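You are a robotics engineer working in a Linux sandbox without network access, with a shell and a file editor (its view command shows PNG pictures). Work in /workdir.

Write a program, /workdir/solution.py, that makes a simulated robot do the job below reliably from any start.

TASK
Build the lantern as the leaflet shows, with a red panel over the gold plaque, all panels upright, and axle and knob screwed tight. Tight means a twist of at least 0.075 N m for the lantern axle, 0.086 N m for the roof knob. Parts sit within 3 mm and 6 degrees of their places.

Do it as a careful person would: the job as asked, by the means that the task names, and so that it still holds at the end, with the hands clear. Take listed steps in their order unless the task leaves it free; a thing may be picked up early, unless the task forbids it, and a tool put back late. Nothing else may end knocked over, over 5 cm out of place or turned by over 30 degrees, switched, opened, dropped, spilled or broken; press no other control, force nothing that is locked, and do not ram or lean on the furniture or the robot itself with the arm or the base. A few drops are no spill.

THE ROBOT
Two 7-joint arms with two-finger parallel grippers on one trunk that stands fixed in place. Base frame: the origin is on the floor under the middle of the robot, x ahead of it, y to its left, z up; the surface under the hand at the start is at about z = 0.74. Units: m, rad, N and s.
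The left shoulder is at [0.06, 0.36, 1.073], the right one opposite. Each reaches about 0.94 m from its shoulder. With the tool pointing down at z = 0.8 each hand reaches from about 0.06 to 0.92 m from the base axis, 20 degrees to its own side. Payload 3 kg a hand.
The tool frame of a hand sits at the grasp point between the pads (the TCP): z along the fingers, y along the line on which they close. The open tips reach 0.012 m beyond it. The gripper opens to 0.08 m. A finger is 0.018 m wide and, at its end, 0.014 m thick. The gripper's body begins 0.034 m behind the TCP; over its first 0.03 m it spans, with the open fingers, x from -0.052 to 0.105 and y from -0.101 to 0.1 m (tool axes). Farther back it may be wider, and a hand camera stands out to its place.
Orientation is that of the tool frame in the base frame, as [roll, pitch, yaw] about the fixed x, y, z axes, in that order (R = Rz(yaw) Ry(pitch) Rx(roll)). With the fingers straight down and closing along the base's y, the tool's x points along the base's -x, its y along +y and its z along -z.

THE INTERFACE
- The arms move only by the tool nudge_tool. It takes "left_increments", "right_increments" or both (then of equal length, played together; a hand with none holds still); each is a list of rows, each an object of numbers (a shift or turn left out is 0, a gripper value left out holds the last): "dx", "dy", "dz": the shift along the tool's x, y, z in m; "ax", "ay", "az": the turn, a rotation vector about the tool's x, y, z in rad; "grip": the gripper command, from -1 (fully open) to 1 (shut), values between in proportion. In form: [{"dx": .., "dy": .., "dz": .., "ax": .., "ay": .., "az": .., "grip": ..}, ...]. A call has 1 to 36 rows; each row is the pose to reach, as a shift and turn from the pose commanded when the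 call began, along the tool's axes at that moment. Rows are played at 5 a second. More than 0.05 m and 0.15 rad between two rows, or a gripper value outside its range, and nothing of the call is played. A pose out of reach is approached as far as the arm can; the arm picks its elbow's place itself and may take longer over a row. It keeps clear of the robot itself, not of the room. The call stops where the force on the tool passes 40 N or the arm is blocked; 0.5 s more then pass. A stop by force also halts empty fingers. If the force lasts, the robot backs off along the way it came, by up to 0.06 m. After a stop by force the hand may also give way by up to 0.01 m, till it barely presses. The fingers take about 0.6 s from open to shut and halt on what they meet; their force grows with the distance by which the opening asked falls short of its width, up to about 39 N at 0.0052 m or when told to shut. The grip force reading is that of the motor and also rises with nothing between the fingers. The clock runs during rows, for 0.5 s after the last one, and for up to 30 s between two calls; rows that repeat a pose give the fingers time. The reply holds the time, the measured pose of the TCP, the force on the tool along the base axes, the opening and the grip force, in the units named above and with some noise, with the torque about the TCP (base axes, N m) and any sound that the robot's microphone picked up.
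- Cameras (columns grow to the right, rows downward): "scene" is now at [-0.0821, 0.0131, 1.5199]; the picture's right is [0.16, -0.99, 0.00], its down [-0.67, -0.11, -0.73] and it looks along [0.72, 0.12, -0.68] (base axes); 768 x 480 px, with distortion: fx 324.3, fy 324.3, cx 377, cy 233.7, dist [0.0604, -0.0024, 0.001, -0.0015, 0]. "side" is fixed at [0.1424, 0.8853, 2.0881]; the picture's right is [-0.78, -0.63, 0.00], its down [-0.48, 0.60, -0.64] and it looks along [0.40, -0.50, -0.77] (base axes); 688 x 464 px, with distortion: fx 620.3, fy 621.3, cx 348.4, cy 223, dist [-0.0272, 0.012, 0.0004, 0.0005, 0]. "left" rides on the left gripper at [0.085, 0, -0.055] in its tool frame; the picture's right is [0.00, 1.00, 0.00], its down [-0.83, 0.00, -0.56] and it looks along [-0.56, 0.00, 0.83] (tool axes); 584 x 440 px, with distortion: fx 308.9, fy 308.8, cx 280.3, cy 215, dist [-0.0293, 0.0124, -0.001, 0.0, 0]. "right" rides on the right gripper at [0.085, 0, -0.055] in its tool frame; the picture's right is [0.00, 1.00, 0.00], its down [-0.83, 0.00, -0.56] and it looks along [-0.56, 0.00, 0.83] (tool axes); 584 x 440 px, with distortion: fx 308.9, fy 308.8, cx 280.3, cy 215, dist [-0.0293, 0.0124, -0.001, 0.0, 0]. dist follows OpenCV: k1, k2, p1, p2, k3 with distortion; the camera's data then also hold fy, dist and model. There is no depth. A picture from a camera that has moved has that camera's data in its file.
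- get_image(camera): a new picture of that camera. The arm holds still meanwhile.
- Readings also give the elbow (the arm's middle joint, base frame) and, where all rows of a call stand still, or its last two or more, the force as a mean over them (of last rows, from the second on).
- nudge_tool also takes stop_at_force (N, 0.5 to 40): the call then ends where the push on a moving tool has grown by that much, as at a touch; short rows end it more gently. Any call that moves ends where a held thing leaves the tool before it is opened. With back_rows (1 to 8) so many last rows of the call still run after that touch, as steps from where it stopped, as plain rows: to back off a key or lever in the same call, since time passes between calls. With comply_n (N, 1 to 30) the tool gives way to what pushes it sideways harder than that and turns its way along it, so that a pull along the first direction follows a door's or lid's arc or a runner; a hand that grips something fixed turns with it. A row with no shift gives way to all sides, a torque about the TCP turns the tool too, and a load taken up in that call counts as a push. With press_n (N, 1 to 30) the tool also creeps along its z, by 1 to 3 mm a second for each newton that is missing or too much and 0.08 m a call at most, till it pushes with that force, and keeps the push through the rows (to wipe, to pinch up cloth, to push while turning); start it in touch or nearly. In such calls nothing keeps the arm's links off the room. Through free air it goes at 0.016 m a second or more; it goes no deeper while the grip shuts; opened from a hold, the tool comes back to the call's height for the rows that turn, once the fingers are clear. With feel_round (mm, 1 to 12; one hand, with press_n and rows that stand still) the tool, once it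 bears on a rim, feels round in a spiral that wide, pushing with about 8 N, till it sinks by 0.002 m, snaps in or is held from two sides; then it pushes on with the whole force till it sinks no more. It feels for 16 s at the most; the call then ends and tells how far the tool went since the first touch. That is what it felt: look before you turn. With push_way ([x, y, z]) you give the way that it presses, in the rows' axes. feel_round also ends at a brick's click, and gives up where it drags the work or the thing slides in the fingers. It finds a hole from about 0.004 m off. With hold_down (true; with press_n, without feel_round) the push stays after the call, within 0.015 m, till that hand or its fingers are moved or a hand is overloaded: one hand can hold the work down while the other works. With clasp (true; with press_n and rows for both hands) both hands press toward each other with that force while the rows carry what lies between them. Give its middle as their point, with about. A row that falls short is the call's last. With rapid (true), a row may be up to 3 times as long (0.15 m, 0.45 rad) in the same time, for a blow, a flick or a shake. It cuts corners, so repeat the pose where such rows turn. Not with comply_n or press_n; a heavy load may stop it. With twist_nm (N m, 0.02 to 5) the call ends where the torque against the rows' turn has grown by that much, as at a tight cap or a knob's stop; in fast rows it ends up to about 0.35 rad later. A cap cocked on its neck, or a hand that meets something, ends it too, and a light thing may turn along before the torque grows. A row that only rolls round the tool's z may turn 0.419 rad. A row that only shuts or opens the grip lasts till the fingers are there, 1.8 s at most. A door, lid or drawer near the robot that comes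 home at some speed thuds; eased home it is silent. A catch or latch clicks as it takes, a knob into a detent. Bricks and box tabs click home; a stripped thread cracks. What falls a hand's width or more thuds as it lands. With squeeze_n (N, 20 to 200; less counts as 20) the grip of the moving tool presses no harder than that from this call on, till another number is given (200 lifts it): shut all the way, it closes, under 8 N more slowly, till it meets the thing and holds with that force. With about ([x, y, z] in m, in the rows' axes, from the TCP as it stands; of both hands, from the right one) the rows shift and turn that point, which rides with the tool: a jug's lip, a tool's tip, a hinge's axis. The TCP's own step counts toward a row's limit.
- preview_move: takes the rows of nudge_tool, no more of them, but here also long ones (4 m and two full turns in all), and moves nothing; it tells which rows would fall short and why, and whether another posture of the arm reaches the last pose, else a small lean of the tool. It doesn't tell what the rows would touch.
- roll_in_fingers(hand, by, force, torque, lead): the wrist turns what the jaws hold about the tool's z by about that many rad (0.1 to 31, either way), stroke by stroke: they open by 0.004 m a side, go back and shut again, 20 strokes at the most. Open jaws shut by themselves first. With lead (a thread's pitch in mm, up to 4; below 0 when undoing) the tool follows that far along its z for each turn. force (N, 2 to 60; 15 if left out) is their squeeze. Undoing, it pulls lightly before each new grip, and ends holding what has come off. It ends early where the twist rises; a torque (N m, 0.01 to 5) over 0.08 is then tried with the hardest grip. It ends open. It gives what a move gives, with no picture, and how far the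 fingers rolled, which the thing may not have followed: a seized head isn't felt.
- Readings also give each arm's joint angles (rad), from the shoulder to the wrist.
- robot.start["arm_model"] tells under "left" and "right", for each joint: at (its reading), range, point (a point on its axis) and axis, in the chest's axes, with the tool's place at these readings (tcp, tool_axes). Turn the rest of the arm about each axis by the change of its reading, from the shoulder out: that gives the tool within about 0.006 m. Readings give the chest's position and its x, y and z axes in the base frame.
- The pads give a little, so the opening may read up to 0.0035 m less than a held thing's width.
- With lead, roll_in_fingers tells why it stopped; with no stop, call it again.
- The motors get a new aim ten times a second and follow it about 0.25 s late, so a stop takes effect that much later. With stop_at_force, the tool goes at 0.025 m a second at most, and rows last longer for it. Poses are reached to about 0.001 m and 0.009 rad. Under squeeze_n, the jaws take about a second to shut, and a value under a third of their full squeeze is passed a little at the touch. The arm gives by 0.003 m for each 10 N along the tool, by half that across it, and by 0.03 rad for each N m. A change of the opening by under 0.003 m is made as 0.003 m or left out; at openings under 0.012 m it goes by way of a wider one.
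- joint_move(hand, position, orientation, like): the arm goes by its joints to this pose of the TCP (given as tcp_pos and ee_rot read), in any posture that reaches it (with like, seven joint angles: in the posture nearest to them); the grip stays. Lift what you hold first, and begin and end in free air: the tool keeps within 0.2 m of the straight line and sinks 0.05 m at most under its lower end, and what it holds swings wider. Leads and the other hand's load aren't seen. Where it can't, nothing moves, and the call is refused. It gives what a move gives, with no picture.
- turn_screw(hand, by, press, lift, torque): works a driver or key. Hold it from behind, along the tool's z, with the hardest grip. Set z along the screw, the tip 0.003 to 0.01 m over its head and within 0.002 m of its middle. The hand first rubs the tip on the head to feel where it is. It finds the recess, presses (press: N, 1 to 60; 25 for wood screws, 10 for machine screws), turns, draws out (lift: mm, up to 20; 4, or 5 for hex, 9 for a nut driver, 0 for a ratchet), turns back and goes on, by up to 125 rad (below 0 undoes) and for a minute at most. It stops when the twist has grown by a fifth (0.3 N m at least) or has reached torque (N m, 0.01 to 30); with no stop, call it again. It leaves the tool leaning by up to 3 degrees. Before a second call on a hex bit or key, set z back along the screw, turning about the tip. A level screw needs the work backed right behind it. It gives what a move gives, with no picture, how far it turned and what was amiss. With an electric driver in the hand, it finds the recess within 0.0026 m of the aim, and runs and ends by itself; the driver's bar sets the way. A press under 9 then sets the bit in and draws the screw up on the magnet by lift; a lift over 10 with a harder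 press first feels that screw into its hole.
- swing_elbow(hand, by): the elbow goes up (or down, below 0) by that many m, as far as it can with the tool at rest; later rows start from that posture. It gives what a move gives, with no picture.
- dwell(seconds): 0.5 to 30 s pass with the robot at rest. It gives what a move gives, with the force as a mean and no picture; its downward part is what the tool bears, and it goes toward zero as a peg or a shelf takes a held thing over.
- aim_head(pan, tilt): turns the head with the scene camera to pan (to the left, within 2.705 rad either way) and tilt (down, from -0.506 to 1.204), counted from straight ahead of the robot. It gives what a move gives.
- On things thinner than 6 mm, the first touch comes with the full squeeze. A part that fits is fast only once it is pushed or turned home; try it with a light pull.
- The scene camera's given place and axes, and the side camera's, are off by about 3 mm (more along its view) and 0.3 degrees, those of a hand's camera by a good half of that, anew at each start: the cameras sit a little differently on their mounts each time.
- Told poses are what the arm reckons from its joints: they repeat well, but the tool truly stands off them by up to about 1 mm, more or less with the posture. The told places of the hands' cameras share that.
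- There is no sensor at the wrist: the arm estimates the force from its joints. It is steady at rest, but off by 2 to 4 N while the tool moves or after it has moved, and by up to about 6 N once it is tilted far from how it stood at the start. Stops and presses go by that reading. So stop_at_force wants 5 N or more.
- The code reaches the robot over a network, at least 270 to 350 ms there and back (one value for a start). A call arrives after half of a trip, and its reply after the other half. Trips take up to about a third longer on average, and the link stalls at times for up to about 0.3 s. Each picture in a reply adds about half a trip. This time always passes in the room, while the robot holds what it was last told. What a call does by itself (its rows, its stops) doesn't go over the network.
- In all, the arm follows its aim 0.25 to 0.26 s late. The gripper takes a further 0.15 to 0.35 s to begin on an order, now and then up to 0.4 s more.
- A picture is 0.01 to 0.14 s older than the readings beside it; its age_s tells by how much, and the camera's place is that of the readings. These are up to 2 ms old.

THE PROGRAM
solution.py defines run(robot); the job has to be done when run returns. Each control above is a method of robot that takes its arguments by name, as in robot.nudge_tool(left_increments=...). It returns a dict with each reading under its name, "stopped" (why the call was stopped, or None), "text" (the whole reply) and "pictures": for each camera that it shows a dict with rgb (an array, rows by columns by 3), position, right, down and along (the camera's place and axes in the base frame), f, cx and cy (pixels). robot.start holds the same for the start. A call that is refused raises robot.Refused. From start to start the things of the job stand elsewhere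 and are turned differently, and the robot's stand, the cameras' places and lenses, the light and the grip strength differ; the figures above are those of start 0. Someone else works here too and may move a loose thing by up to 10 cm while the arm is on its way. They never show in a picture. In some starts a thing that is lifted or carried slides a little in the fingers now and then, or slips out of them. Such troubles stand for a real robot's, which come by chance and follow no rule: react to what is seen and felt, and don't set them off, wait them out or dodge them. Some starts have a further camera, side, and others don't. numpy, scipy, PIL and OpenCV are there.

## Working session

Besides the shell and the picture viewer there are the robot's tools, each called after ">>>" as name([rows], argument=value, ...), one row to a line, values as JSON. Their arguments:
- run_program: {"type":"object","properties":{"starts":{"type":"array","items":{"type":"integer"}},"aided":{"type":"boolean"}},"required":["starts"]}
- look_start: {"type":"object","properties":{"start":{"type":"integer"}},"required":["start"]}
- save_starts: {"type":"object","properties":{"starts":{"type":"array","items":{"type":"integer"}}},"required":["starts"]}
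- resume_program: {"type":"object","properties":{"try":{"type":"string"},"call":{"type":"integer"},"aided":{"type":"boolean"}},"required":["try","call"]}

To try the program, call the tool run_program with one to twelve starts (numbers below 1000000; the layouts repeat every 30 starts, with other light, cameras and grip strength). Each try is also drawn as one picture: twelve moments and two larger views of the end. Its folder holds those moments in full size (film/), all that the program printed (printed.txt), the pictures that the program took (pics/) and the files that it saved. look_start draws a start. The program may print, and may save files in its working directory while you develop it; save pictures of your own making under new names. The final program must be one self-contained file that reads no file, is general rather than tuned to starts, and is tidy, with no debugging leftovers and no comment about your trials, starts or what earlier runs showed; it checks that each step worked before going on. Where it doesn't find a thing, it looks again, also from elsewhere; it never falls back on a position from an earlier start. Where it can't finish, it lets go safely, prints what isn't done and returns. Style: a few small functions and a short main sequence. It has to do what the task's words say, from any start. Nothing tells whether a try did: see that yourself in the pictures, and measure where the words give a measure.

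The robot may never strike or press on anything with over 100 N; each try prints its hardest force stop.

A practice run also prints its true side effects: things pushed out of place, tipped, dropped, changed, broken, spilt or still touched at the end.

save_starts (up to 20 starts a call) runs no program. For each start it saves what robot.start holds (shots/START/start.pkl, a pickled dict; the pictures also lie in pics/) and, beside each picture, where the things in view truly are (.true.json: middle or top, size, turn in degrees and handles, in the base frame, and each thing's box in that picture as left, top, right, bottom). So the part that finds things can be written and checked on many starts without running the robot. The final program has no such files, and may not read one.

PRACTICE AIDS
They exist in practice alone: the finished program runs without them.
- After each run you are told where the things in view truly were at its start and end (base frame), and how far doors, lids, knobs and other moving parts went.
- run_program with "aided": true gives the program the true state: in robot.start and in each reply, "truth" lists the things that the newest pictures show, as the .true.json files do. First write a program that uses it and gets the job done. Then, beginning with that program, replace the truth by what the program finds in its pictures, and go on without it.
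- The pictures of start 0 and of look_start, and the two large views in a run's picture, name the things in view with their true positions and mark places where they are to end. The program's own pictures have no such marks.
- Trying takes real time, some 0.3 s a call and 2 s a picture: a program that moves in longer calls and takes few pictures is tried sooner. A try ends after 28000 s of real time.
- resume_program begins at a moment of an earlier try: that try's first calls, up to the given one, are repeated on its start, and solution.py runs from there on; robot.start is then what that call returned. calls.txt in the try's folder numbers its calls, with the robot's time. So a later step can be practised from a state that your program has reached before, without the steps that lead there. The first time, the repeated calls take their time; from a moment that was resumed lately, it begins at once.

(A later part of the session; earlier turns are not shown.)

```bash
cd /workdir && wc -l src/*.py && cat src/a_head.py src/c_view.py src/d_models.py
```

```text
   90 src/a_head.py
   96 src/c_view.py
  140 src/d_models.py
   90 src/e_search.py
  125 src/f_hand.py
  137 src/g_scene.py
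  134 src/h_look.py
  136 src/i_handle.py
  163 src/j_steps.py
   38 src/k_main.py
   56 src/z_dev.py
 1205 total
"""Builds the stall lantern: axle, lamp, drum, posts, red and yellow panels, roof, knob."""
import copy
from functools import partial

import cv2
import numpy as np
from scipy.spatial.transform import Rotation

X, Y, Z = np.eye(3)
PI = np.pi


class Trouble(Exception):
    """A step can't be finished."""


def turn(vector):
    return Rotation.from_rotvec(vector).as_matrix()


def rotvec(matrix):
    return Rotation.from_matrix(matrix).as_rotvec()


def heading(angle):
    angle = np.asarray(angle, float)
    return np.stack([np.cos(angle), np.sin(angle), 0 * angle], -1)


def bearing(vector):
    return np.arctan2(vector[1], vector[0])


def wrap(angle, period=2 * PI):
    return (angle + period / 2) % period - period / 2


def norm(vector):
    return np.linalg.norm(vector, axis=-1)


def unit(vector):
    return vector / np.maximum(norm(vector), 1e-9)[..., None]


def at(point, z):
    return np.array([point[0], point[1], z])


class Pose:
    """A place p and axes R."""

    def __init__(self, p, R=np.eye(3)):
        self.p, self.R = np.array(p, float), R

    def __matmul__(self, other):
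        if isinstance(other, Pose):
            return Pose(self @ other.p, self.R @ other.R)
        return np.asarray(other) @ self.R.T + self.p

    def inverse(self):
        return Pose(-self.p @ self.R, self.R.T)

    def shifted(self, vector):
        return Pose(self.p + vector, self.R)

    @property
    def yaw(self):
        return bearing(self.R[:, 0])


def standing(point, yaw=0.0):
    return Pose(point, turn(yaw * Z))


def down(yaw, lean=0.0):
    """Axes of a tool that points down; at yaw 0 its camera is on the robot's side, and lean raises the camera."""
    return turn(yaw * Z) @ turn((PI + lean) * Y)


def between(first, last, part):
    return Pose(first.p + part * (last.p - first.p), first.R @ turn(part * rotvec(first.R.T @ last.R)))


TABLE = 0.74
SIXTHS = np.arange(6) * PI / 3
ROUND = np.arange(24) * PI / 12
SOCKET = 0.0853  # from the middle of the base


# ---------------------------------------------------------------- pictures

class View:
    """A picture with its camera; colours are logarithms, so shade is an offset."""

    def __init__(self, picture, shift=(0, 0, 0)):
        self.camera = Pose(picture["position"], np.array([picture[k] for k in ("right", "down", "along")]).T)
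        self.camera = self.camera @ Pose(shift)
        self.focal = np.array([picture["f"], picture.get("fy", picture["f"])])
        self.centre = np.array([picture["cx"], picture["cy"]])
        self.dist = picture.get("dist", np.zeros(5))
        self.colour = np.log(cv2.GaussianBlur(picture["rgb"].astype(np.float32), (0, 0), 0.7) + 12)
        self.free = np.ones(self.colour.shape[:2], np.float32)

    def project(self, points):
        local = self.camera.inverse() @ points
        xy = np.clip(local[..., :2] / np.maximum(local[..., 2:], 1e-3), -1.6, 1.6)
        x, y, r2 = xy[..., 0], xy[..., 1], (xy ** 2).sum(-1)
        k1, k2, p1, p2, k3 = self.dist
        xy = xy * (1 + r2 * (k1 + r2 * (k2 + r2 * k3)))[..., None]
        xy += np.stack([2 * p1 * x * y + p2 * (r2 + 2 * x * x), p1 * (r2 + 2 * y * y) + 2 * p2 * x * y], -1)
        return xy * self.focal + self.centre

    def without(self, *bodies):
        """The same view, less what these convex bodies cover."""
        other = copy.copy(self)
        other.free = self.free.copy()
        for points in bodies:
            cv2.fillConvexPoly(other.free, cv2.convexHull(self.project(points).round().astype(np.int32)), 0)
        return other


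def sample(image, pixels):
    pixels = pixels.astype(np.float32)
    return cv2.remap(image, pixels[..., 0], pixels[..., 1], cv2.INTER_LINEAR)


def find_edges(view, points, tangents, contrast, reach):
    """For points on a model's edges: the normal in the picture, the edge's offset along it, its strength.

    contrast weighs the three colours so that they rise toward the right of the tangent; zeros take any edge.
    """
    pixels = view.project(points)
    along = unit(view.project(points + 1e-4 * tangents) - pixels)
    normal = along[:, ::-1] * [-1, 1]
    steps = np.arange(-reach - 1.5, reach + 1.6, 0.5)
    line = pixels[:, None] + steps[:, None] * normal[:, None]
    profile = sum(sample(view.colour, line + side * along[:, None]) for side in (-1, 0, 1)) / 3
    rise = (profile[:, 4:] - profile[:, :-4]) / 2
    rise = np.where(contrast.any(1)[:, None], np.einsum("nsc,nc->ns", rise, contrast), norm(rise) / 1.7)
    peak = (rise[:, 1:-1] >= rise[:, :-2]) & (rise[:, 1:-1] >= rise[:, 2:])
    merit = peak * np.sqrt(rise[:, 1:-1].clip(0)) * np.exp(-0.5 * (steps[3:-3] / reach) ** 2)
    best, rows = merit.argmax(1) + 1, np.arange(len(points))
    before, top, after = (rise[rows, best + k] for k in (-1, 0, 1))
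    between = np.clip(0.25 * (before - after) / np.minimum(before - 2 * top + after, -1e-6), -0.5, 0.5)
    seen = sample(view.free, line[:, [0, len(steps) // 2, -1]]).min(1) > 0.99
    return normal, steps[2:-2][best] + between, np.clip(top / 0.06 - 0.3, 0, 1) * (merit.max(1) > 0) * seen, seen


def fit(views, shape, pose, spread, frame=None, start=0, reaches=(12, 8, 5, 3, 2, 2)):
    """Moves a thing till its shape's edges lie on the pictures' edges; gives its pose and the share that do.

    spread is how far it may shift along and turn about the axes of frame.
    """
    frame, spread, value = frame or Pose(pose.p), np.array(spread, float), np.zeros(6) + start
    inner = frame.inverse() @ pose

    def moved(x):
        return frame @ Pose(x[:3] * spread[:3], turn(x[3:] * spread[3:])) @ inner

    for reach in reaches:
        now, near = moved(value), [moved(value + step) for step in np.eye(6) / 100]
        rows, hits, count = [], 0, 0
        for view in views:
            points, tangents, contrast = map(np.concatenate, zip(*shape(now.inverse() @ view.camera.p)))
            normal, gap, weight, seen = find_edges(view, now @ points, tangents @ now.R.T, contrast, reach)
            slopes = (view.project(np.array([other @ points for other in near])) - view.project(now @ points)) * 100
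            rows.append(np.c_[(slopes * normal).sum(2).T, gap, weight])
            hits, count = hits + weight[abs(gap) < 1.2].sum(), count + seen.sum()
        rows = np.vstack(rows)
        slopes, gap, weight, step = rows[:, :6], rows[:, 6], rows[:, 7], np.zeros(6)
        for scale in (0.6, 0.4, 0.25, 0.2):
            trust = weight / (1 + ((gap - slopes @ step) / (scale * reach)) ** 2) ** 2 / 2
            step = np.linalg.solve((slopes.T * trust) @ slopes + np.eye(6), (slopes.T * trust) @ gap - value)
        value = value + step
    return moved(value), hits / max(count, 0.4 * len(rows))


def best_fit(views, shape, pose, spread, frame=None):
    """The best of fits begun all over the spread."""
    starts = [np.zeros(6)] + [s * step for step, size in zip(np.eye(6), spread) for s in (1, -1) if size]
    tries = [fit(views, shape, pose, spread, frame, start) for start in starts]
    found, _ = max(tries, key=lambda result: result[1])
    return max(tries[0], fit(views, shape, found, spread, frame, reaches=(3, 2, 2)), key=lambda result: result[1])


# ---------------------------------------------------------------- shapes: the edges that a camera at eye sees

LIGHTER, BLUER, REDDER, ANY = np.ones(3) / 3, np.array([-0.6, 0, 0.6]), np.array([0.6, -0.6, 0]), np.zeros(3)
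GOLDEN = np.array([0, 0.6, -0.6])


def edge(first, last, count, contrast=ANY):
    """Samples of a straight edge: points, tangents and contrast."""
    first, last = np.array(first, float), np.array(last, float)
    points = first + ((np.arange(count) + 1) / (count + 1))[:, None] * (last - first)
    return points, np.tile(unit(last - first), (count, 1)), np.tile(contrast, (count, 1))


def arc(radius, z, count, contrast=ANY, first=0.0, last=2 * PI):
    """Samples of a level circle; seen from above, contrast rises outward."""
    angle = first + (np.arange(count) + 0.5) / count * (last - first)
    return radius * heading(angle) + z * Z, heading(angle + PI / 2), np.tile(contrast, (count, 1))


def ring(radius, z, sides=16, first=0.0):
    return radius * heading(first + np.arange(sides) * 2 * PI / sides) + z * Z


def outline(corners, count, contrast=ANY):
    return [edge(a, b, count, contrast) for a, b in zip(corners, np.roll(corners, -1, 0))]


def half_seen(eye, radius):
    return np.arccos(min(radius / norm(eye[:2]), 1))


def flanks(eye, radius, low, high, count, contrast=ANY):
    """The two outlines of an upright cylinder."""
    left, right = (radius * heading(bearing(eye) + s * half_seen(eye, radius)) for s in (-1, 1))
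    return [edge(left + high * Z, left + low * Z, count, contrast), edge(right + low * Z, right + high * Z, count, contrast)]


def near_rim(eye, radius, z, count, contrast=ANY):
    return arc(radius, z, count, contrast, bearing(eye) - half_seen(eye, radius), bearing(eye) + half_seen(eye, radius))


def far_rim(eye, radius, z, count, contrast=ANY):
    return arc(radius, z, count, contrast, bearing(eye) + half_seen(eye, radius), bearing(eye) - half_seen(eye, radius) + 2 * PI)


def silhouette(eye, points, spacing, contrast):
    """The outline of the convex body that these points span."""
    ahead = unit(points.mean(0) - eye)
    right = unit(np.cross(ahead, (0.3, 0.5, 0.8)))
    rays = points - eye
    flat = np.c_[rays @ right, rays @ np.cross(ahead, right)] / (rays @ ahead)[:, None]
    corners = points[cv2.convexHull(flat.astype(np.float32), clockwise=True, returnPoints=False)[:, 0]]
    return [edge(a, b, 1 + int(norm(b - a) / spacing), contrast) for a, b in zip(corners, np.roll(corners, -1, 0))]


def box(x, y, low, high):
    return np.array([(a * x, b * y, z) for z in (low, high) for a, b in ((1, 1), (-1, 1), (-1, -1), (1, -1))])


def base_shape(eye):
    sockets = [outline(ring(0.0102, 0.022, 3, a) + SOCKET * heading(a), 3, LIGHTER) for a in SIXTHS]
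    return sum(sockets, outline(ring(0.1097, 0.022, 6), 12, BLUER))


def axle_shape(eye):
    return flanks(eye, 0.00375, 0.045, 0.185, 30) + flanks(eye, 0.0068, 0, 0.04, 8) + [
        near_rim(eye, 0.0068, 0, 5), arc(0.0031, 0.1875, 10), near_rim(eye, 0.00375, 0.1698, 4)]


def lamp_shape(eye):
    return flanks(eye, 0.027, 0, 0.02, 5) + [near_rim(eye, 0.027, 0, 16), far_rim(eye, 0.027, 0.0203, 20),
                                             near_rim(eye, 0.027, 0.0203, 10), arc(0.0075, 0.0203, 12, LIGHTER)]


def drum_shape(eye):
    bands = [near_rim(eye, 0.0287, z, 14, s * GOLDEN) for z, s in ((0, -1), (0.005, 1), (0.0644, -1), (0.07, 1))]
    return bands + flanks(eye, 0.0287, 0.005, 0.064, 10) + [far_rim(eye, 0.0287, 0.07, 14)]


def post_shape(eye):
    parts = flanks(eye, 0.0116, 0.014, 0.13, 24, LIGHTER) + [near_rim(eye, 0.0116, 0.012, 8, LIGHTER)]
    for groove in SIXTHS[::2]:
        ends, inner = (groove + 0.45, groove + 1.644), 0.0054 * heading(groove + PI / 3) + 0.139 * Z
        parts += [arc(0.0108, 0.139, 5, ANY, *ends)] + [edge(inner, at(0.0108 * heading(a), 0.139), 3) for a in ends]
        for s in (1, -1):
            lip = 0.0116 * heading(groove + s * 0.244)
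            if unit(eye[:2]) @ unit(lip[:2]) > 0.4:
                parts.append(edge(lip + 0.014 * Z, lip + 0.127 * Z, 12, s * LIGHTER))
    return parts


def panel_shape(eye, contrast):
    corners = box(0.0375, 0.0025, 0, 0.123)
    ends = [edge(corners[4], corners[7], 4), edge(corners[5], corners[6], 4)]
    return silhouette(eye, corners, 0.004, contrast) + [ends[int(eye[0] < 0)]]


def roof_shape(eye):
    ribs = [edge(at(0.025 * heading(a), 0.033) + side, at(0.1 * heading(a), 0.0163) + side, 8, -s * REDDER)
            for a in SIXTHS for s in (1, -1) for side in [s * 0.0019 * heading(a + PI / 2)]]
    return ribs + outline(ring(0.1117, 0.0127, 6), 12, -REDDER) + [arc(0.0042, 0.055, 10, LIGHTER), arc(0.015, 0.055, 20)]


KNOB_BODY = np.vstack([ring(r, z, 24) for r, z in ((0.0122, 0), (0.0122, 0.0206), (0.0085, 0.0278), (0.0024, 0.033))])


def knob_shape(eye):
    return silhouette(eye, KNOB_BODY, 0.004, -GOLDEN)


def block_shape(eye):
    return outline(box(0.056, 0.1335, 0.02, 0.02)[:4], 20, BLUER)


def comb_shape(eye):
    return silhouette(eye, box(0.1, 0.069, 0, 0.008), 0.008, BLUER)


def tip_shape(eye, low):
    """The axle from this height up."""
    return flanks(eye, 0.00375, low, 0.185, 16) + [arc(0.0031, 0.1875, 10)]


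def group(*members):
    """One shape made of several, each given with its pose."""
    return lambda eye: [(pose @ points, tangents @ pose.R.T, contrast) for shape, pose in members
                        for points, tangents, contrast in shape(pose.inverse() @ eye)]


def pads_shape(eye):
    """The dark pads of the open fingers, in the tool frame."""
    parts = []
    for s in (1, -1):
        parts += [edge((0.0085, s * 0.0495, 0.0096), (0.0085, s * 0.0495, -0.0058), 16, -s * LIGHTER),
                  edge((0.0085, s * 0.0481, -0.0058), (-0.0081, s * 0.0481, -0.0058), 14, -s * LIGHTER),
                  edge((0.0085, s * 0.042, 0.0096), (0.0085, s * 0.0495, 0.0096), 8, -s * LIGHTER),
                  edge((-0.0081, s * 0.0481, -0.0058), (-0.0081, s * 0.042, -0.0058), 8, -s * LIGHTER)]
    return parts
```

```bash
cd /workdir && cat src/e_search.py src/f_hand.py src/g_scene.py
```

```text
# ---------------------------------------------------------------- finding things by their colours

# red less green, blue less green and green, all counted from the table's colour, and how much each varies
COLOURS = dict(table=((0, 0, -0.15), (0.055, 0.055, 0.22)), white=((0.16, -0.13, 0.25), (0.06, 0.06, 0.25)),
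               wood=((0.55, -0.21, -1.35), (0.19, 0.11, 0.55)), red=((1.15, -0.2, -1.1), (0.27, 0.12, 0.6)), tan=((0.36, -0.47, -0.45), (0.09, 0.09, 0.45)),
               gold=((0.36, -0.92, -0.4), (0.14, 0.22, 0.55)), teal=((-0.4, -0.2, -0.6), (0.16, 0.12, 0.5)))
CELL = 0.004
GRID = np.stack(np.meshgrid(np.arange(0.3, 1.25, CELL), np.arange(-0.85, 0.85, CELL), [0], indexing="ij"), -1)[:, :, 0]


def classify(view):
    """For each of the colours, the pixels that have it."""
    pixels = view.project(GRID[60:165:2, 60:-60:2] + TABLE * Z)
    seen = sample(view.colour, pixels)[sample(view.free, pixels) > 0.99]
    blue = seen @ BLUER
    red, green, blue = cv2.split(view.colour - np.median(seen[blue > np.percentile(blue, 90) - 0.12], 0).astype(np.float32))
    tone = np.dstack([red - green, blue - green, green])
    gaps = np.array([norm((tone - middle) / spread) for middle, spread in COLOURS.values()])
    return {name: ((gap <= gaps.min(0)) & (gap < 3.5)) * view.free for name, gap in zip(COLOURS, gaps)}


class Map:
    """What colours several views give to the points over the table."""

    def __init__(self, views):
        self.views, self.classes, self.layers = views, [classify(view) for view in views], {}

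    def look_up(self, colour, points):
        """For each view, whether the points show the colour, and its say in that."""
        pixels = [view.project(points) for view in self.views]
        say = [sample(view.free, p) / (0.05 + norm(points - view.camera.p) ** 2) for view, p in zip(self.views, pixels)]
        return np.array([sample(classes[colour], p) for classes, p in zip(self.classes, pixels)]), np.array(say)

    def share(self, colour, points):
        shows, say = self.look_up(colour, points)
        return (shows * say).sum(0) / (say.sum(0) + 0.05)

    def layer(self, colour, z):
        if (colour, z) not in self.layers:
            self.layers[colour, z] = np.pad(self.share(colour, GRID + z * Z), 80).astype(np.float32)
        return self.layers[colour, z]

    def search(self, probes, yaws, allowed=1):
        """The pose on the table at which the probes (colour, points, weight) agree best, and how well."""
        best, (rows, columns) = (-1, None), GRID.shape[:2]
        for yaw in yaws:
            score = np.zeros((rows, columns), np.float32)
            for colour, points, weight in probes:
                cells = ((standing((0, 0, 0), yaw) @ points)[:, :2] / CELL).round().astype(int) + 80
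                for (i, j), z in zip(cells, points[:, 2]):
                    score += self.layer(colour, TABLE + z)[i:i + rows, j:j + columns] * np.float32(weight / len(points))
            score = cv2.GaussianBlur(score, (0, 0), 0.8) * allowed
            if score.max() > best[0]:
                best = score.max(), standing(GRID.reshape(-1, 3)[score.argmax()] + TABLE * Z, yaw)
        return best[1], best[0]


def lattice(xs, ys, zs):
    return np.array([(x, y, z) for x in xs for y in ys for z in zs], float)


def rim(x, y, z):
    return np.array([(a * x, b * y, z) for a in np.linspace(-1, 1, 5) for b in np.linspace(-1, 1, 5) if max(abs(a), abs(b)) == 1])


def hexagon(radius, z):
    return np.vstack([ring(radius, z, 6), ring(radius * 0.866, z, 6, PI / 6)])


POST_SLOTS = lattice((-0.033, 0.033), (-0.0425, 0.0325, 0.1075), [0.008])
AXLE_SLOT = np.array([-0.0225, -0.1075, 0.02])
RED_SLOTS, YELLOW_SLOTS = (lattice([x], (-0.052, 0, 0.052), [0.008]) for x in (-0.055, 0.055))
CIRCLE, SIXTH = np.arange(72) * PI / 36, np.arange(12) * PI / 36
LOOKS = dict(  # probes, the yaws to try, the least agreement
    base=([("wood", np.vstack([hexagon(0.1, 0.02), hexagon(0.06, 0.02)]), 0.6), ("table", hexagon(0.13, 0.02), 0.4)], SIXTH, 0.7),
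    roof=([("red", np.vstack([ring(0.088, 0.02, 6, PI / 6), ring(0.098, 0.02, 6, 0.12), ring(0.05, 0.02, 6, PI / 6)]), 0.6),
           ("table", hexagon(0.128, 0.02), 0.4)], SIXTH, 0.6),
    block=([("tan", rim(0.048, 0.125, 0.02), 0.4), ("table", rim(0.068, 0.146, 0.02), 0.3),
            ("wood", np.vstack([POST_SLOTS + z * Z for z in (0.062, 0.122)]), 0.3)], CIRCLE, 0.5),
    comb=([("tan", rim(0.094, 0.062, 0.02), 0.2), ("table", rim(0.115, 0.085, 0.02), 0.3),
           ("red", lattice((-0.085, -0.055, -0.025), RED_SLOTS[:, 1], (0.07, 0.125)), 0.25),
           ("gold", lattice((0.085, 0.055, 0.025), RED_SLOTS[:, 1], (0.07, 0.125)), 0.25)], CIRCLE, 0.4),
    drum=([("teal", ring(0.022, 0.035, 8), 0.4), ("gold", ring(0.017, 0.07, 12), 0.3), ("teal", ring(0.02, 0.07, 12), 0.3)], [0], 0.35),
    leaflet=([("white", np.vstack([lattice([z / 2], np.linspace(-0.2, 0.2, 9), [z]) for z in (0.02, 0.125)]), 0.4),
              ("table", lattice([-0.02], np.linspace(-0.2, 0.2, 9), [0]), 0.3),
              ("table", lattice((0.02, 0.05), (-0.25, 0.25), [0]), 0.3)], np.arange(-8, 9) * PI / 36, 0.5),
    lamp=([("white", ring(0.019, 0.02, 12), 0.6), ("table", ring(0.042, 0.02, 12), 0.4)], [0], 0.68),
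    knob=([("gold", ring(0.005, 0.02, 6), 0.6), ("table", ring(0.028, 0.02, 12), 0.4)], [0], 0.6))


# ---------------------------------------------------------------- a hand

def finger(opening, side):
    corners = ((0.009, 0, 0.012), (0.009, 0.014, 0.012), (0.011, 0, -0.036), (0.011, 0.028, -0.036))
    return np.array([(s * x, side * (opening / 2 + y), z) for s in (1, -1) for x, y, z in corners])


BALL = unit(lattice(*[np.linspace(-1, 1, 6)] * 3))
BALL = BALL[BALL[:, 2] < 0.3]
GRIPPER = np.vstack([lattice((-0.02, 0, 0.02), np.linspace(-0.1, 0.1, 14), [-0.036]),
                     lattice((-0.03, 0.03), np.linspace(-0.1, 0.1, 14), (-0.055, -0.08, -0.11)),
                     lattice((-0.052, -0.04), (-0.016, 0, 0.016), (-0.046, -0.066, -0.086)),
                     [(x, y, z) for y in (-0.0125, 0, 0.0125) for x, z in
                      ((0.09, -0.052), (0.107, -0.072), (0.073, -0.063), (0.058, -0.075), (0.043, -0.085))]])


class Hand:
    def __init__(self, robot, name):
        self.robot, self.name, self.side = robot, name, 1 if name == "left" else -1
        self.shoulder = np.array([0.06, 0.36 * self.side, 1.073])
        self.held = self.hold = None  # the part in the fingers and its pose in the tool frame
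        self.read(robot.start)
        view = View(robot.start["pictures"][name])
        self.mount = self.pose.inverse() @ view.camera
        pads, _ = best_fit([view], pads_shape, self.pose, [0.003] * 3 + [0] * 3, self.pose)
        self.camera_error = (self.pose.p - pads.p) @ view.camera.R

    def read(self, reply):
        self.pose = Pose(reply[self.name + "_tcp_pos"], Rotation.from_euler("xyz", reply[self.name + "_ee_rot"]).as_matrix())
        self.opening = reply[self.name + "_opening"]
        self.wrist = self.side * reply[self.name + "_joint angles"][6]
        return reply

    def look(self):
        picture = self.robot.get_image(camera=self.name)["pictures"][self.name]
        self.pose = View(picture).camera @ self.mount.inverse()
        return View(picture, self.camera_error)

    def hiding(self):
        """The bodies that ride in front of the hand's camera."""
        bodies = [finger(self.opening, side) for side in (1, -1)]
        return [self.pose @ body for body in bodies + ([self.hold @ b for b in self.held.bodies] if self.held else [])]

    def twist(self, tool, near=None):
        """How far the wrist is turned at this pose of the tool."""
        near = -self.side * PI / 4 if near is None else near
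        return near + wrap(bearing(tool.R[:, 1]) - PI / 2 - bearing(tool.p - self.shoulder) - near)

    def joints(self, tool):
        """The places of the last two joints."""
        last = tool @ (0, 0, -0.207)
        outward = np.cross(np.cross(tool.R[:, 2], last - self.shoulder), tool.R[:, 2])
        return last, last - 0.088 * unit(outward)

    def stretch(self, tool):
        return norm(self.joints(tool)[1] - self.shoulder)

    def body(self, tool, opening):
        """Points on the underside of the gripper and the wrist."""
        fingers = np.vstack([finger(opening, side) for side in (1, -1)])
        fingers = np.vstack([fingers, (fingers + np.roll(fingers, 2, 0))[2::4] / 2, (fingers[1::4] + fingers[3::4]) / 2])
        last, before = self.joints(tool)
        balls = (tool @ (0, 0, -0.14), 0.05), (last, 0.062), (before, 0.068), (before + 0.09 * unit(self.shoulder + 0.3 * Z - before), 0.068)
        return np.vstack([tool @ fingers, tool @ GRIPPER] + [middle + radius * BALL for middle, radius in balls])

    def nudge(self, rows, **options):
        reply = self.read(self.robot.nudge_tool(**{self.name + "_increments": rows}, **options))
        if reply["stopped"] and not any(key in options for key in ("stop_at_force", "press_n")):
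            raise Trouble(f"the {self.name} hand {reply['stopped']}")
        return reply["stopped"]

    def move(self, *poses, opening=None, pace=0.045, **options):
        """Goes through these poses of the tool; tells why it stopped short, if it did."""
        poses, grip = list(poses), {} if opening is None else {"grip": float(1 - min(opening, 0.08) / 0.04)}
        for _ in range(6):
            rows, last = [], self.pose
            while poses and len(rows) < 35:
                count = int(max(norm(poses[0].p - last.p) / pace, norm(rotvec(last.R.T @ poses[0].R)) / 0.135)) + 1
                last = between(last, poses[0], 1 / count)
                step = self.pose.inverse() @ last
                rows.append(dict(zip(("dx", "dy", "dz", "ax", "ay", "az"), np.r_[step.p, rotvec(step.R)].tolist()), **grip))
                if count == 1:
                    poses.pop(0)
                if norm(rotvec(step.R)) > 2.9:
                    break
            stopped = self.nudge(rows, **options)
            if stopped or not poses:
                return stopped
        raise Trouble(f"the {self.name} hand doesn't get on")

    def travel(self, goal, height, opening=None):
        """Goes up to height, across with the wrist turning within its range, and down to goal."""
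        first, last = (self.within_reach(Pose(at(pose.p, max(height, pose.p[2])), pose.R)) for pose in (self.pose, goal))
        swing = (self.twist(goal) + bearing(goal.p - self.shoulder)
                 - self.twist(self.pose, self.wrist) - bearing(self.pose.p - self.shoulder))
        unswung = Pose(last.p, turn(-swing * Z) @ last.R)
        way = [Pose(step.p, turn(part * swing * Z) @ step.R) for part in (0, 0.5, 1) for step in [between(first, unswung, part)]]
        clear = [self.pose.shifted(0.025 * Z)] if first.p[2] > self.pose.p[2] + 0.03 else []
        self.move(*clear, *way, goal, opening=opening)
        if norm(self.pose.p - goal.p) > 0.015:
            raise Trouble(f"the {self.name} hand doesn't reach {goal.p.round(2)}")

    def within_reach(self, tool):
        while self.stretch(tool) > 0.714:
            tool = tool.shifted(0.002 * unit(at(self.shoulder - tool.p, 0)))
        return tool

    def settle(self, tool, point=(0, 0, 0)):
        """Brings a point of the tool frame to just where this pose puts it."""
        for _ in range(3):
            if norm((self.pose @ point - tool @ point) * (1, 1, 0.3)) > 0.0005 or norm(rotvec(self.pose.R.T @ tool.R)) > 0.012:
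                self.move(tool)

    def open(self, opening):
        self.held = None
        self.nudge([{"grip": float(1 - min(opening, 0.08) / 0.04)}])

    def shut(self, force=200):
        self.nudge([{"grip": 1.0}], squeeze_n=force)

    def carrying(self, pose):
        """The pose of the tool that has the held part at this pose."""
        return pose @ self.hold.inverse()


# ---------------------------------------------------------------- the things on the table

def cylinder(radius, low, high, sides=12):
    return np.vstack([ring(radius, low, sides), ring(radius, high, sides)])


class Thing:
    """shape gives its edges and bodies its bulk; a part is gripped across width, at grip over its foot."""

    def __init__(self, name, shape, bodies, width=0, grip=0, yaws=ROUND, leans=(0,), squeeze=200, lean_play=0.003):
        self.name, self.shape, self.bodies, self.width, self.squeeze = name, shape, bodies, width, squeeze
        self.grips = [Pose((0, 0, grip + 0.003 * bool(lean)), down(yaw, lean)) for lean in leans for yaw in yaws]
        self.height = max(body[:, 2].max() for body in bodies)
        self.play = lean_play, 0.003, 0.05
        self.pose = self.slot = self.seat = None  # in the room, in its rack, and on the base once it is there


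def all_things():
    things = [
        Thing("base", base_shape, [cylinder(0.112, 0, 0.022, 6)]),
        Thing("block", block_shape, [box(0.056, 0.134, 0, 0.02)]),
        Thing("comb", comb_shape, [box(0.1, 0.069, 0, 0.024)]),
        Thing("leaflet", None, [box(0.03, 0.21, 0, z) + z / 2 * X for z in (0.06, 0.14, 0.22, 0.32)]),
        Thing("roof", roof_shape, [cylinder(0.112, 0, 0.02, 6), cylinder(0.08, 0, 0.035, 6), cylinder(0.015, 0, 0.055)],
              0.029, 0.049, leans=(0, 0.35, 0.55, 0.72)),
        Thing("drum", drum_shape, [cylinder(0.029, 0, 0.073)], 0.055, 0.06, leans=(0, 0.4), squeeze=20),
        Thing("lamp", lamp_shape, [cylinder(0.027, 0, 0.022)], 0.054, 0.0145, leans=(0, 0.4), squeeze=20),
        Thing("knob", knob_shape, [KNOB_BODY], 0.025, 0.016),
        Thing("axle", axle_shape, [cylinder(0.007, 0, 0.041), cylinder(0.004, 0, 0.1875)], 0.0075, 0.166)]
    things[-1].slot = "block", AXLE_SLOT
    for k, slot in enumerate(POST_SLOTS):
        things.append(Thing(f"post {k}", post_shape, [cylinder(0.012, 0, 0.139)], 0.0235, 0.127, SIXTHS + PI / 6))
        things[-1].slot = "block", slot
    for colour, slots, contrast in (("red", RED_SLOTS, -REDDER), ("yellow", YELLOW_SLOTS, -GOLDEN)):
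        for k, slot in enumerate(slots):
            things.append(Thing(f"{colour} panel {k}", partial(panel_shape, contrast=contrast), [box(0.0375, 0.003, 0, 0.123)],
                                0.005, 0.113, (0, PI), lean_play=0.035))
            things[-1].slot = "comb", slot
    return {thing.name: thing for thing in things}


def cells(points):
    """Rows and columns of the grid under these points."""
    index = np.clip(((points[:, :2] - GRID[0, 0, :2]) / CELL).round().astype(int), 0, np.array(GRID.shape[:2]) - 1)
    return index[:, 0], index[:, 1]


def relief(things):
    """How high these things stand over each cell of the grid."""
    heights = np.zeros(GRID.shape[:2], np.float32)
    for points in sorted((thing.pose @ body for thing in things for body in thing.bodies), key=lambda p: p[:, 2].max()):
        cv2.fillConvexPoly(heights, cv2.convexHull(np.c_[cells(points)[::-1]].astype(np.int32)), points[:, 2].max())
    return heights


def distance_to(mask):
    return CELL * cv2.distanceTransform((~mask).astype(np.uint8), cv2.DIST_L2, 5)


class Room:
    """Tells how awkward poses of a hand are among some things."""

    def __init__(self, things):
        heights = relief(things)
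        self.grown = [(n * CELL, cv2.dilate(heights, cv2.getStructuringElement(cv2.MORPH_ELLIPSE, (2 * n + 1,) * 2))) for n in (1, 2, 3, 5, 8)]

    def cost(self, hand, tool, opening):
        stretch, twist = hand.stretch(tool), abs(hand.twist(tool) + hand.side * PI / 4)
        if stretch > 0.7165 or twist > 2.7:
            return np.inf
        points = hand.body(tool, opening)
        under = cells(points)
        close = np.array([(points[:, 2] < heights[under] + margin).sum() for margin, heights in self.grown])
        if close[0] or points[:, 2].min() < TABLE + 0.001:
            return np.inf
        return (np.sqrt(close) @ (0, 1, 0.5, 0.2, 0.06) + 60 * max(stretch - 0.68, 0) + 3 * max(twist - 2.2, 0)
                + 0.25 * abs(hand.twist(tool)) + 1.5 * norm(tool.R[:2, 2]) + 4 * max(-hand.side * tool.p[1], 0))


class Scene:
    """The robot's hands and what it knows of the table."""

    def __init__(self, robot):
        self.robot, self.things = robot, all_things()
        self.hands = [Hand(robot, name) for name in ("left", "right")]
        self.base = self.things["base"]
        self.table_edge = self.bare = None  # for each cell: how far inside the table's edge it is, whether it shows bare
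        self.plaque_known = False

    def others(self, *things):
        return [thing for thing in self.things.values() if thing.pose and thing not in things
                and not any(hand.held is thing for hand in self.hands)]

    def put(self, thing, pose):
        """Notes where a thing stands, and with it the parts that it bears."""
        thing.pose = pose
        for part in self.things.values():
            if part.seat and thing is self.base:
                part.pose = pose @ part.seat
            elif part.slot and part.slot[0] == thing.name:
                part.pose = pose @ Pose(part.slot[1])

    def travel(self, hand, goal, opening=None):
        """Sends the other hand aside and takes this one to goal, above all that stands on the table."""
        for other in self.hands:
            aside = Pose((0.42, 0.5 * other.side, 1.12), down(0))
            if other is not hand and norm(other.pose.p - aside.p) > 0.05:
                other.travel(aside, 1.02)
        self.cross(hand, goal, opening)

    def cross(self, hand, goal, opening=None):
        near = distance_to_way(hand.pose.p, goal.p) < 0.17
        highest = max(relief(self.others(self.things["leaflet"]))[near].max(), TABLE + 0.1)
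        hang = hand.pose.p[2] - min(points[:, 2].min() for points in hand.hiding())
        hand.travel(goal, highest + hang + 0.03, opening)

    def plan(self, part, places, grips=None, hands=None):
        """The best hand, grip and place for taking a part to one of these places."""
        room, opening, best = Room(self.others(part)), part.width + 0.018, (np.inf,)
        for hand in hands or self.hands:
            picks = sorted(((room.cost(hand, part.pose @ grip, opening), grip) for grip in grips or part.grips), key=lambda x: x[0])
            for cost, grip in picks:
                for place in places if cost < best[0] else ():
                    swing = abs(hand.twist(place @ grip) - hand.twist(part.pose @ grip))
                    total = cost + room.cost(hand, place @ grip, opening) + 0.15 * swing
                    best = min(best, (total, hand, grip, place), key=lambda x: x[0])
        if best[0] == np.inf:
            raise Trouble(f"no hand gets at the {part.name}")
        return best[1:]


def distance_to_way(first, last):
    """For each cell, how far it is from the straight way between two points."""
    way, offset = (last - first)[:2], GRID[..., :2] - first[:2]
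    return norm(offset - np.clip(offset @ way / (way @ way + 1e-9), 0, 1)[..., None] * way)
```

```bash
cd /workdir && cat src/h_look.py src/i_handle.py
```

```text
# ---------------------------------------------------------------- looking

LYING = turn(PI / 2 * Y)


def fit_standing(views, thing, pose, reach):
    """Fits a thing that rests on something, within about reach of this pose."""
    return best_fit(views, thing.shape, pose, (reach, reach, 0.0008, *thing.play), standing(pose.p, pose.yaw))


def fit_knob(views, knob, middle):
    """The knob, standing or lying any way round this point."""
    poses = [standing(at(middle, TABLE))] + [Pose(at(middle - 0.014 * heading(a), TABLE + 0.0122), turn(a * Z) @ LYING) for a in ROUND]
    tries = [fit(views, knob.shape, pose, (0.004, 0.004, 0.0005, 0, 0, 0.15), Pose(at(middle, TABLE))) for pose in poses]
    return max(tries, key=lambda result: result[1])


def find(scene, chart, thing, allowed):
    """Searches the chart for a thing and notes its place."""
    probes, yaws, least = LOOKS[thing.name]
    pose, score = chart.search(probes, yaws, allowed)
    close = [view for view in chart.views if view.camera.p[2] < 1.35]
    tries = [(pose, 0)] if score > least else []
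    if thing.name == "knob":
        tries = [fit_knob(close, thing, pose.p) for pose, _ in tries]
    elif thing.shape:
        tries = [fit_standing(close, thing, pose, 0.005) for pose, _ in tries]
        if thing.pose and (again := fit_standing(close, thing, thing.pose, 0.003))[1] > 0.45:
            tries.append((again[0], again[1] + 0.1))
    if tries:
        pose = max(tries, key=lambda result: result[1])[0]
        if thing is scene.base and thing.pose:
            pose = standing(pose.p, thing.pose.yaw + wrap(pose.yaw - thing.pose.yaw, PI / 3))
        scene.put(thing, pose)
    return bool(tries)


def find_plaque(scene, chart):
    """Turns the base's frame so that the plaque lies between its sockets 0 and 1."""
    spots = lattice((0.098, 0.1), np.linspace(-0.018, 0.018, 7), (0.013, 0.018))
    gold = [chart.share("gold", (scene.base.pose @ standing((0, 0, 0), a + PI / 6) @ spots)[None]).mean() for a in SIXTHS]
    if max(gold) > 0.35 + sorted(gold)[-2]:
        scene.put(scene.base, scene.base.pose @ standing((0, 0, 0), SIXTHS[np.argmax(gold)]))
        scene.plaque_known = True


def find_table(scene, chart):
    shows, say = chart.look_up("table", GRID + TABLE * Z)
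    scene.bare = (shows * (say > 0)).max(0) > 0.5
    inner = distance_to(chart.share("table", GRID + TABLE * Z) < 0.5) > 0.014
    _, patches, sizes, _ = cv2.connectedComponentsWithStats(inner.astype(np.uint8))
    largest = (patches == 1 + sizes[1:, cv2.CC_STAT_AREA].argmax()).astype(np.uint8)
    top = cv2.fillConvexPoly(largest, cv2.convexHull(cv2.findNonZero(largest)), 1)
    scene.table_edge = distance_to(top == 0) + 0.01 * top


def still_needed(scene, thing):
    if thing.width:
        return not thing.seat and not any(hand.held is thing for hand in scene.hands)
    if thing is scene.base:
        return not any(part.seat for part in scene.things.values())
    return any(part.slot and part.slot[0] == thing.name for part in scene.things.values())


def survey(scene):
    """Finds all that stands on the table; for what it misses it looks again from elsewhere."""
    views = []
    for left, right in (((0.66, 0.28), (0.66, -0.2)), ((0.62, 0.5), (0.72, -0.02)), ((0.72, 0.06), (0.62, -0.48))):
        moves = list(zip(scene.hands, (left, right)))
        for hand, spot in sorted(moves, key=lambda move: -abs(move[1][1]) + abs(move[0].pose.p[1])):
            scene.cross(hand, Pose((*spot, 1.12), down(0, 0.35)), None if hand.held else 0.08)
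        views += [hand.look().without(*hand.hiding()) for hand in scene.hands]
        chart = Map(views + [View(scene.robot.get_image(camera="scene")["pictures"]["scene"])])
        find_table(scene, chart)
        missing, found = [], []
        for thing in map(scene.things.get, LOOKS):
            allowed = (scene.table_edge > 0) & (relief(found) == 0)
            if not thing.seat and not any(hand.held is thing for hand in scene.hands):
                if not find(scene, chart, thing, allowed) and still_needed(scene, thing):
                    missing.append(thing.name)
            found += [thing] if thing.pose and thing.name not in missing else []
        if "base" not in missing:
            find_plaque(scene, chart)
        if not missing and scene.plaque_known:
            return
    raise Trouble("can't find the " + " or the ".join(missing or ["plaque"]))


def clear_view(scene, hand, thing, view):
    """The view, less the hand and the tall things that stand before this one."""
    def distance(other):
        return norm(other.pose @ (0, 0, other.height / 2) - view.camera.p)
    before = [other for other in scene.others(thing) if other.width and other.height > 0.05 and distance(other) < distance(thing)]
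    return view.without(*hand.hiding(), *[other.pose @ body for other in before for body in other.bodies])


def see(scene, hand, part, reach):
    pose, share = fit_standing([clear_view(scene, hand, part, hand.look())], part, part.pose, reach)
    if share < 0.3:
        raise Trouble(f"the {part.name} isn't seen where it was")
    part.pose = pose


def see_held(hand, view):
    """Finds how the held part sits in the fingers now."""
    part, pose = hand.held, hand.pose @ hand.hold
    near = best_fit([view], part.shape, pose, (0.001, 0.0004, 0.0015, 0.004, 0.015, 0.02), hand.pose)
    far = best_fit([view], part.shape, pose, (0.005, 0.0004, 0.007, 0.004, 0.1, 0.02), hand.pose)
    pose, share = far if far[1] > near[1] + 0.04 else near
    if share < 0.3 or abs(hand.opening - part.width) > 0.005:
        raise Trouble(f"the {part.name} isn't seen in the fingers")
    hand.hold = hand.pose.inverse() @ pose


def see_lantern(scene, hand, view, marks, point):
    """Finds the base by these marks; its pose is noted so that this point of it comes out right."""
    base = scene.base
    pose, share = best_fit([view.without(*hand.hiding())], marks, base.pose, (0.003, 0.003, 0.001, 0.002, 0.002, 0.025))
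    if share < 0.25:
        raise Trouble("the lantern isn't seen where it was")
    scene.put(base, standing(pose @ point - turn(pose.yaw * Z) @ point, pose.yaw))


def look_over(scene, thing, height):
    """A picture from above a thing, by the hand that gets there best."""
    room, point = Room(scene.others()), at(thing.pose.p, TABLE + height)
    poses = [(hand, Pose(point - 0.03 * heading(yaw + PI), down(yaw, 0.4))) for hand in scene.hands for yaw in ROUND]
    hand, pose = min(poses, key=lambda option: room.cost(*option, 0.08))
    if room.cost(hand, pose, 0.08) == np.inf:
        raise Trouble(f"no hand gets over the {thing.name}")
    scene.travel(hand, pose, 0.08)
    return hand.look().without(*hand.hiding())


# ---------------------------------------------------------------- handling

def take(scene, part, hand, grip):
    """Grips a part; it is seen from above and again between the fingers."""
    rise = (part.pose @ np.vstack(part.bodies))[:, 2].max() + 0.045 - (part.pose @ grip).p[2]
    scene.travel(hand, (part.pose @ grip).shifted(rise * Z), part.width + 0.018)
    see(scene, hand, part, 0.004)
    if hand.move((part.pose @ grip).shifted((rise - 0.015) * Z), part.pose @ grip, stop_at_force=8):
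        raise Trouble(f"the fingers met something on their way to the {part.name}")
    see(scene, hand, part, 0.002)
    hand.settle(part.pose @ grip)
    hand.shut(part.squeeze)
    if abs(hand.opening - part.width) > 0.004:
        raise Trouble(f"the fingers missed the {part.name}")
    hand.held, hand.hold = part, grip.inverse()


def let_go(scene, hand, rise=0.06):
    part = hand.held
    scene.put(part, hand.pose @ hand.hold)
    hand.open(part.width + 0.016)
    hand.move(hand.within_reach(hand.pose.shifted(rise * Z)))


def set_down(scene, hand, place):
    scene.travel(hand, hand.carrying(place.shifted(0.02 * Z)))
    see_held(hand, hand.look())
    hand.move(hand.carrying(place.shifted(0.012 * Z)), hand.carrying(place.shifted(-0.001 * Z)), stop_at_force=6)
    let_go(scene, hand)


def free_spots(scene, part, allowed=True):
    """A few bare spots of the table with room around them, the handiest first."""
    gap = distance_to((relief(scene.others(part)) > 0))
    reach = np.min([norm(GRID[..., :2] - hand.shoulder[:2]) for hand in scene.hands], 0)
    cost = norm(GRID[..., :2] - part.pose.p[:2]) + 5 * (0.11 - gap).clip(0) + 3 * (reach - 0.66).clip(0)
    cost[~(allowed & (gap > 0.045) & (scene.table_edge > 0.055) & (distance_to(~scene.bare) > 0.03) & (reach < 0.77))] = np.inf
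    spots = []
    while len(spots) < 4 and cost.min() < np.inf:
        spots.append(GRID.reshape(-1, 3)[cost.argmin()] + TABLE * Z)
        cost[norm(GRID[..., :2] - spots[-1][:2]) < 0.08] = np.inf
    return spots


def is_lying(part):
    return part.pose.R[2, 2] < 0.7


def top_grips(part):
    """Grips from straight above, on a part that stands or on the lying knob."""
    return [Pose((-0.002, 0, 0.013), down(yaw, lean)) for yaw, lean in ((PI, PI / 2), (0, -PI / 2))] if is_lying(part) else part.grips


def shift(scene, part, places):
    hand, grip, place = scene.plan(part, places, top_grips(part))
    take(scene, part, hand, grip)
    set_down(scene, hand, place)


def same_way_up(part, spots):
    return [Pose(at(spot, part.pose.p[2]), turn(a * Z) @ part.pose.R) for spot in spots for a in ROUND[::2]]


def line_up(scene, hand, seat, entry, hover, marks):
    """Brings the held part over its seat on the base, to just above entry, where it meets the lantern."""
    def at_height(z):
        return hand.carrying(scene.base.pose @ Pose(at(seat.p, z), seat.R))
    scene.travel(hand, at_height(entry + hover))
    for _ in range(3):
        view = hand.look()
        see_held(hand, view)
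        if marks:
            see_lantern(scene, hand, view, marks, at(seat.p, entry))
        if norm((at_height(entry + hover).p - hand.pose.p)[:2]) < 0.003:
            break
        hand.move(at_height(entry + hover))
    hand.settle(at_height(entry + 0.004), hand.hold.p)


def lower(scene, hand, depth, slack=0.002):
    """Lowers the held part till its foot is this high over the table; where it catches, it feels for the way in."""
    def left_to_go():
        return (hand.pose @ hand.hold).p[2] - scene.base.pose.p[2] - depth
    for _ in range(4):
        hand.move(hand.pose.shifted(-(left_to_go() + 0.001) * Z), stop_at_force=8)
        if left_to_go() < slack:
            return
        hand.nudge([{}], press_n=10, feel_round=4, push_way=(-Z @ hand.pose.R).tolist())
        if left_to_go() < slack:
            return
    raise Trouble(f"the {hand.held.name} doesn't go in")


def release(scene, hand, seat, rise=0.06):
    """Lets the held part go and notes it as part of the lantern."""
    part = hand.held
    let_go(scene, hand, rise)
    part.slot, part.seat, part.pose = None, seat, scene.base.pose @ seat


def height_over_seat(scene, hand, part, view=None):
    """How far above its seat a part is seen; None if it isn't seen."""
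    view = clear_view(scene, hand, part, view or hand.look())
    seat = scene.base.pose @ part.seat
    tries = [best_fit([view], part.shape, seat.shifted(z * Z), (0.0007, 0.0007, 0.003, 0.004, 0.004, 0.02)) for z in (0, 0.007, 0.014)]
    pose, share = max(tries, key=lambda result: result[1])
    part.pose = pose if share > 0.25 else seat
    return pose.p[2] - seat.p[2] if share > 0.25 else None


def check_seated(scene, hand, part):
    height = height_over_seat(scene, hand, part)
    if height is None or abs(height) > 0.003:
        raise Trouble(f"the {part.name} isn't seen in its place")


def screw(scene, hand, part, seat, torque):
    """Rolls the held part, which rests on its thread, down till it is tight."""
    release(scene, hand, seat, 0)
    tight = 0
    for _ in range(9):
        height = height_over_seat(scene, hand, part)
        if height is None:
            raise Trouble(f"the {part.name} isn't seen on its thread")
        if tight >= 2 and height < 0.0025:
            return hand.move(hand.pose.shifted(0.06 * Z))
        yaw = bearing(part.pose.p - hand.shoulder) - hand.side * PI / 4
        hand.travel(Pose(part.pose @ part.grips[0].p, down(yaw)), 0)
        try:
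            reply = scene.robot.roll_in_fingers(hand=hand.name, by=2 if tight else 16, force=60, torque=torque, lead=1.5)
        except scene.robot.Refused:
            reply = scene.robot.dwell(seconds=1)
        tight = tight + 1 if "twist" in (hand.read(reply)["stopped"] or "") else 0
    raise Trouble(f"the {part.name} doesn't get tight")
```

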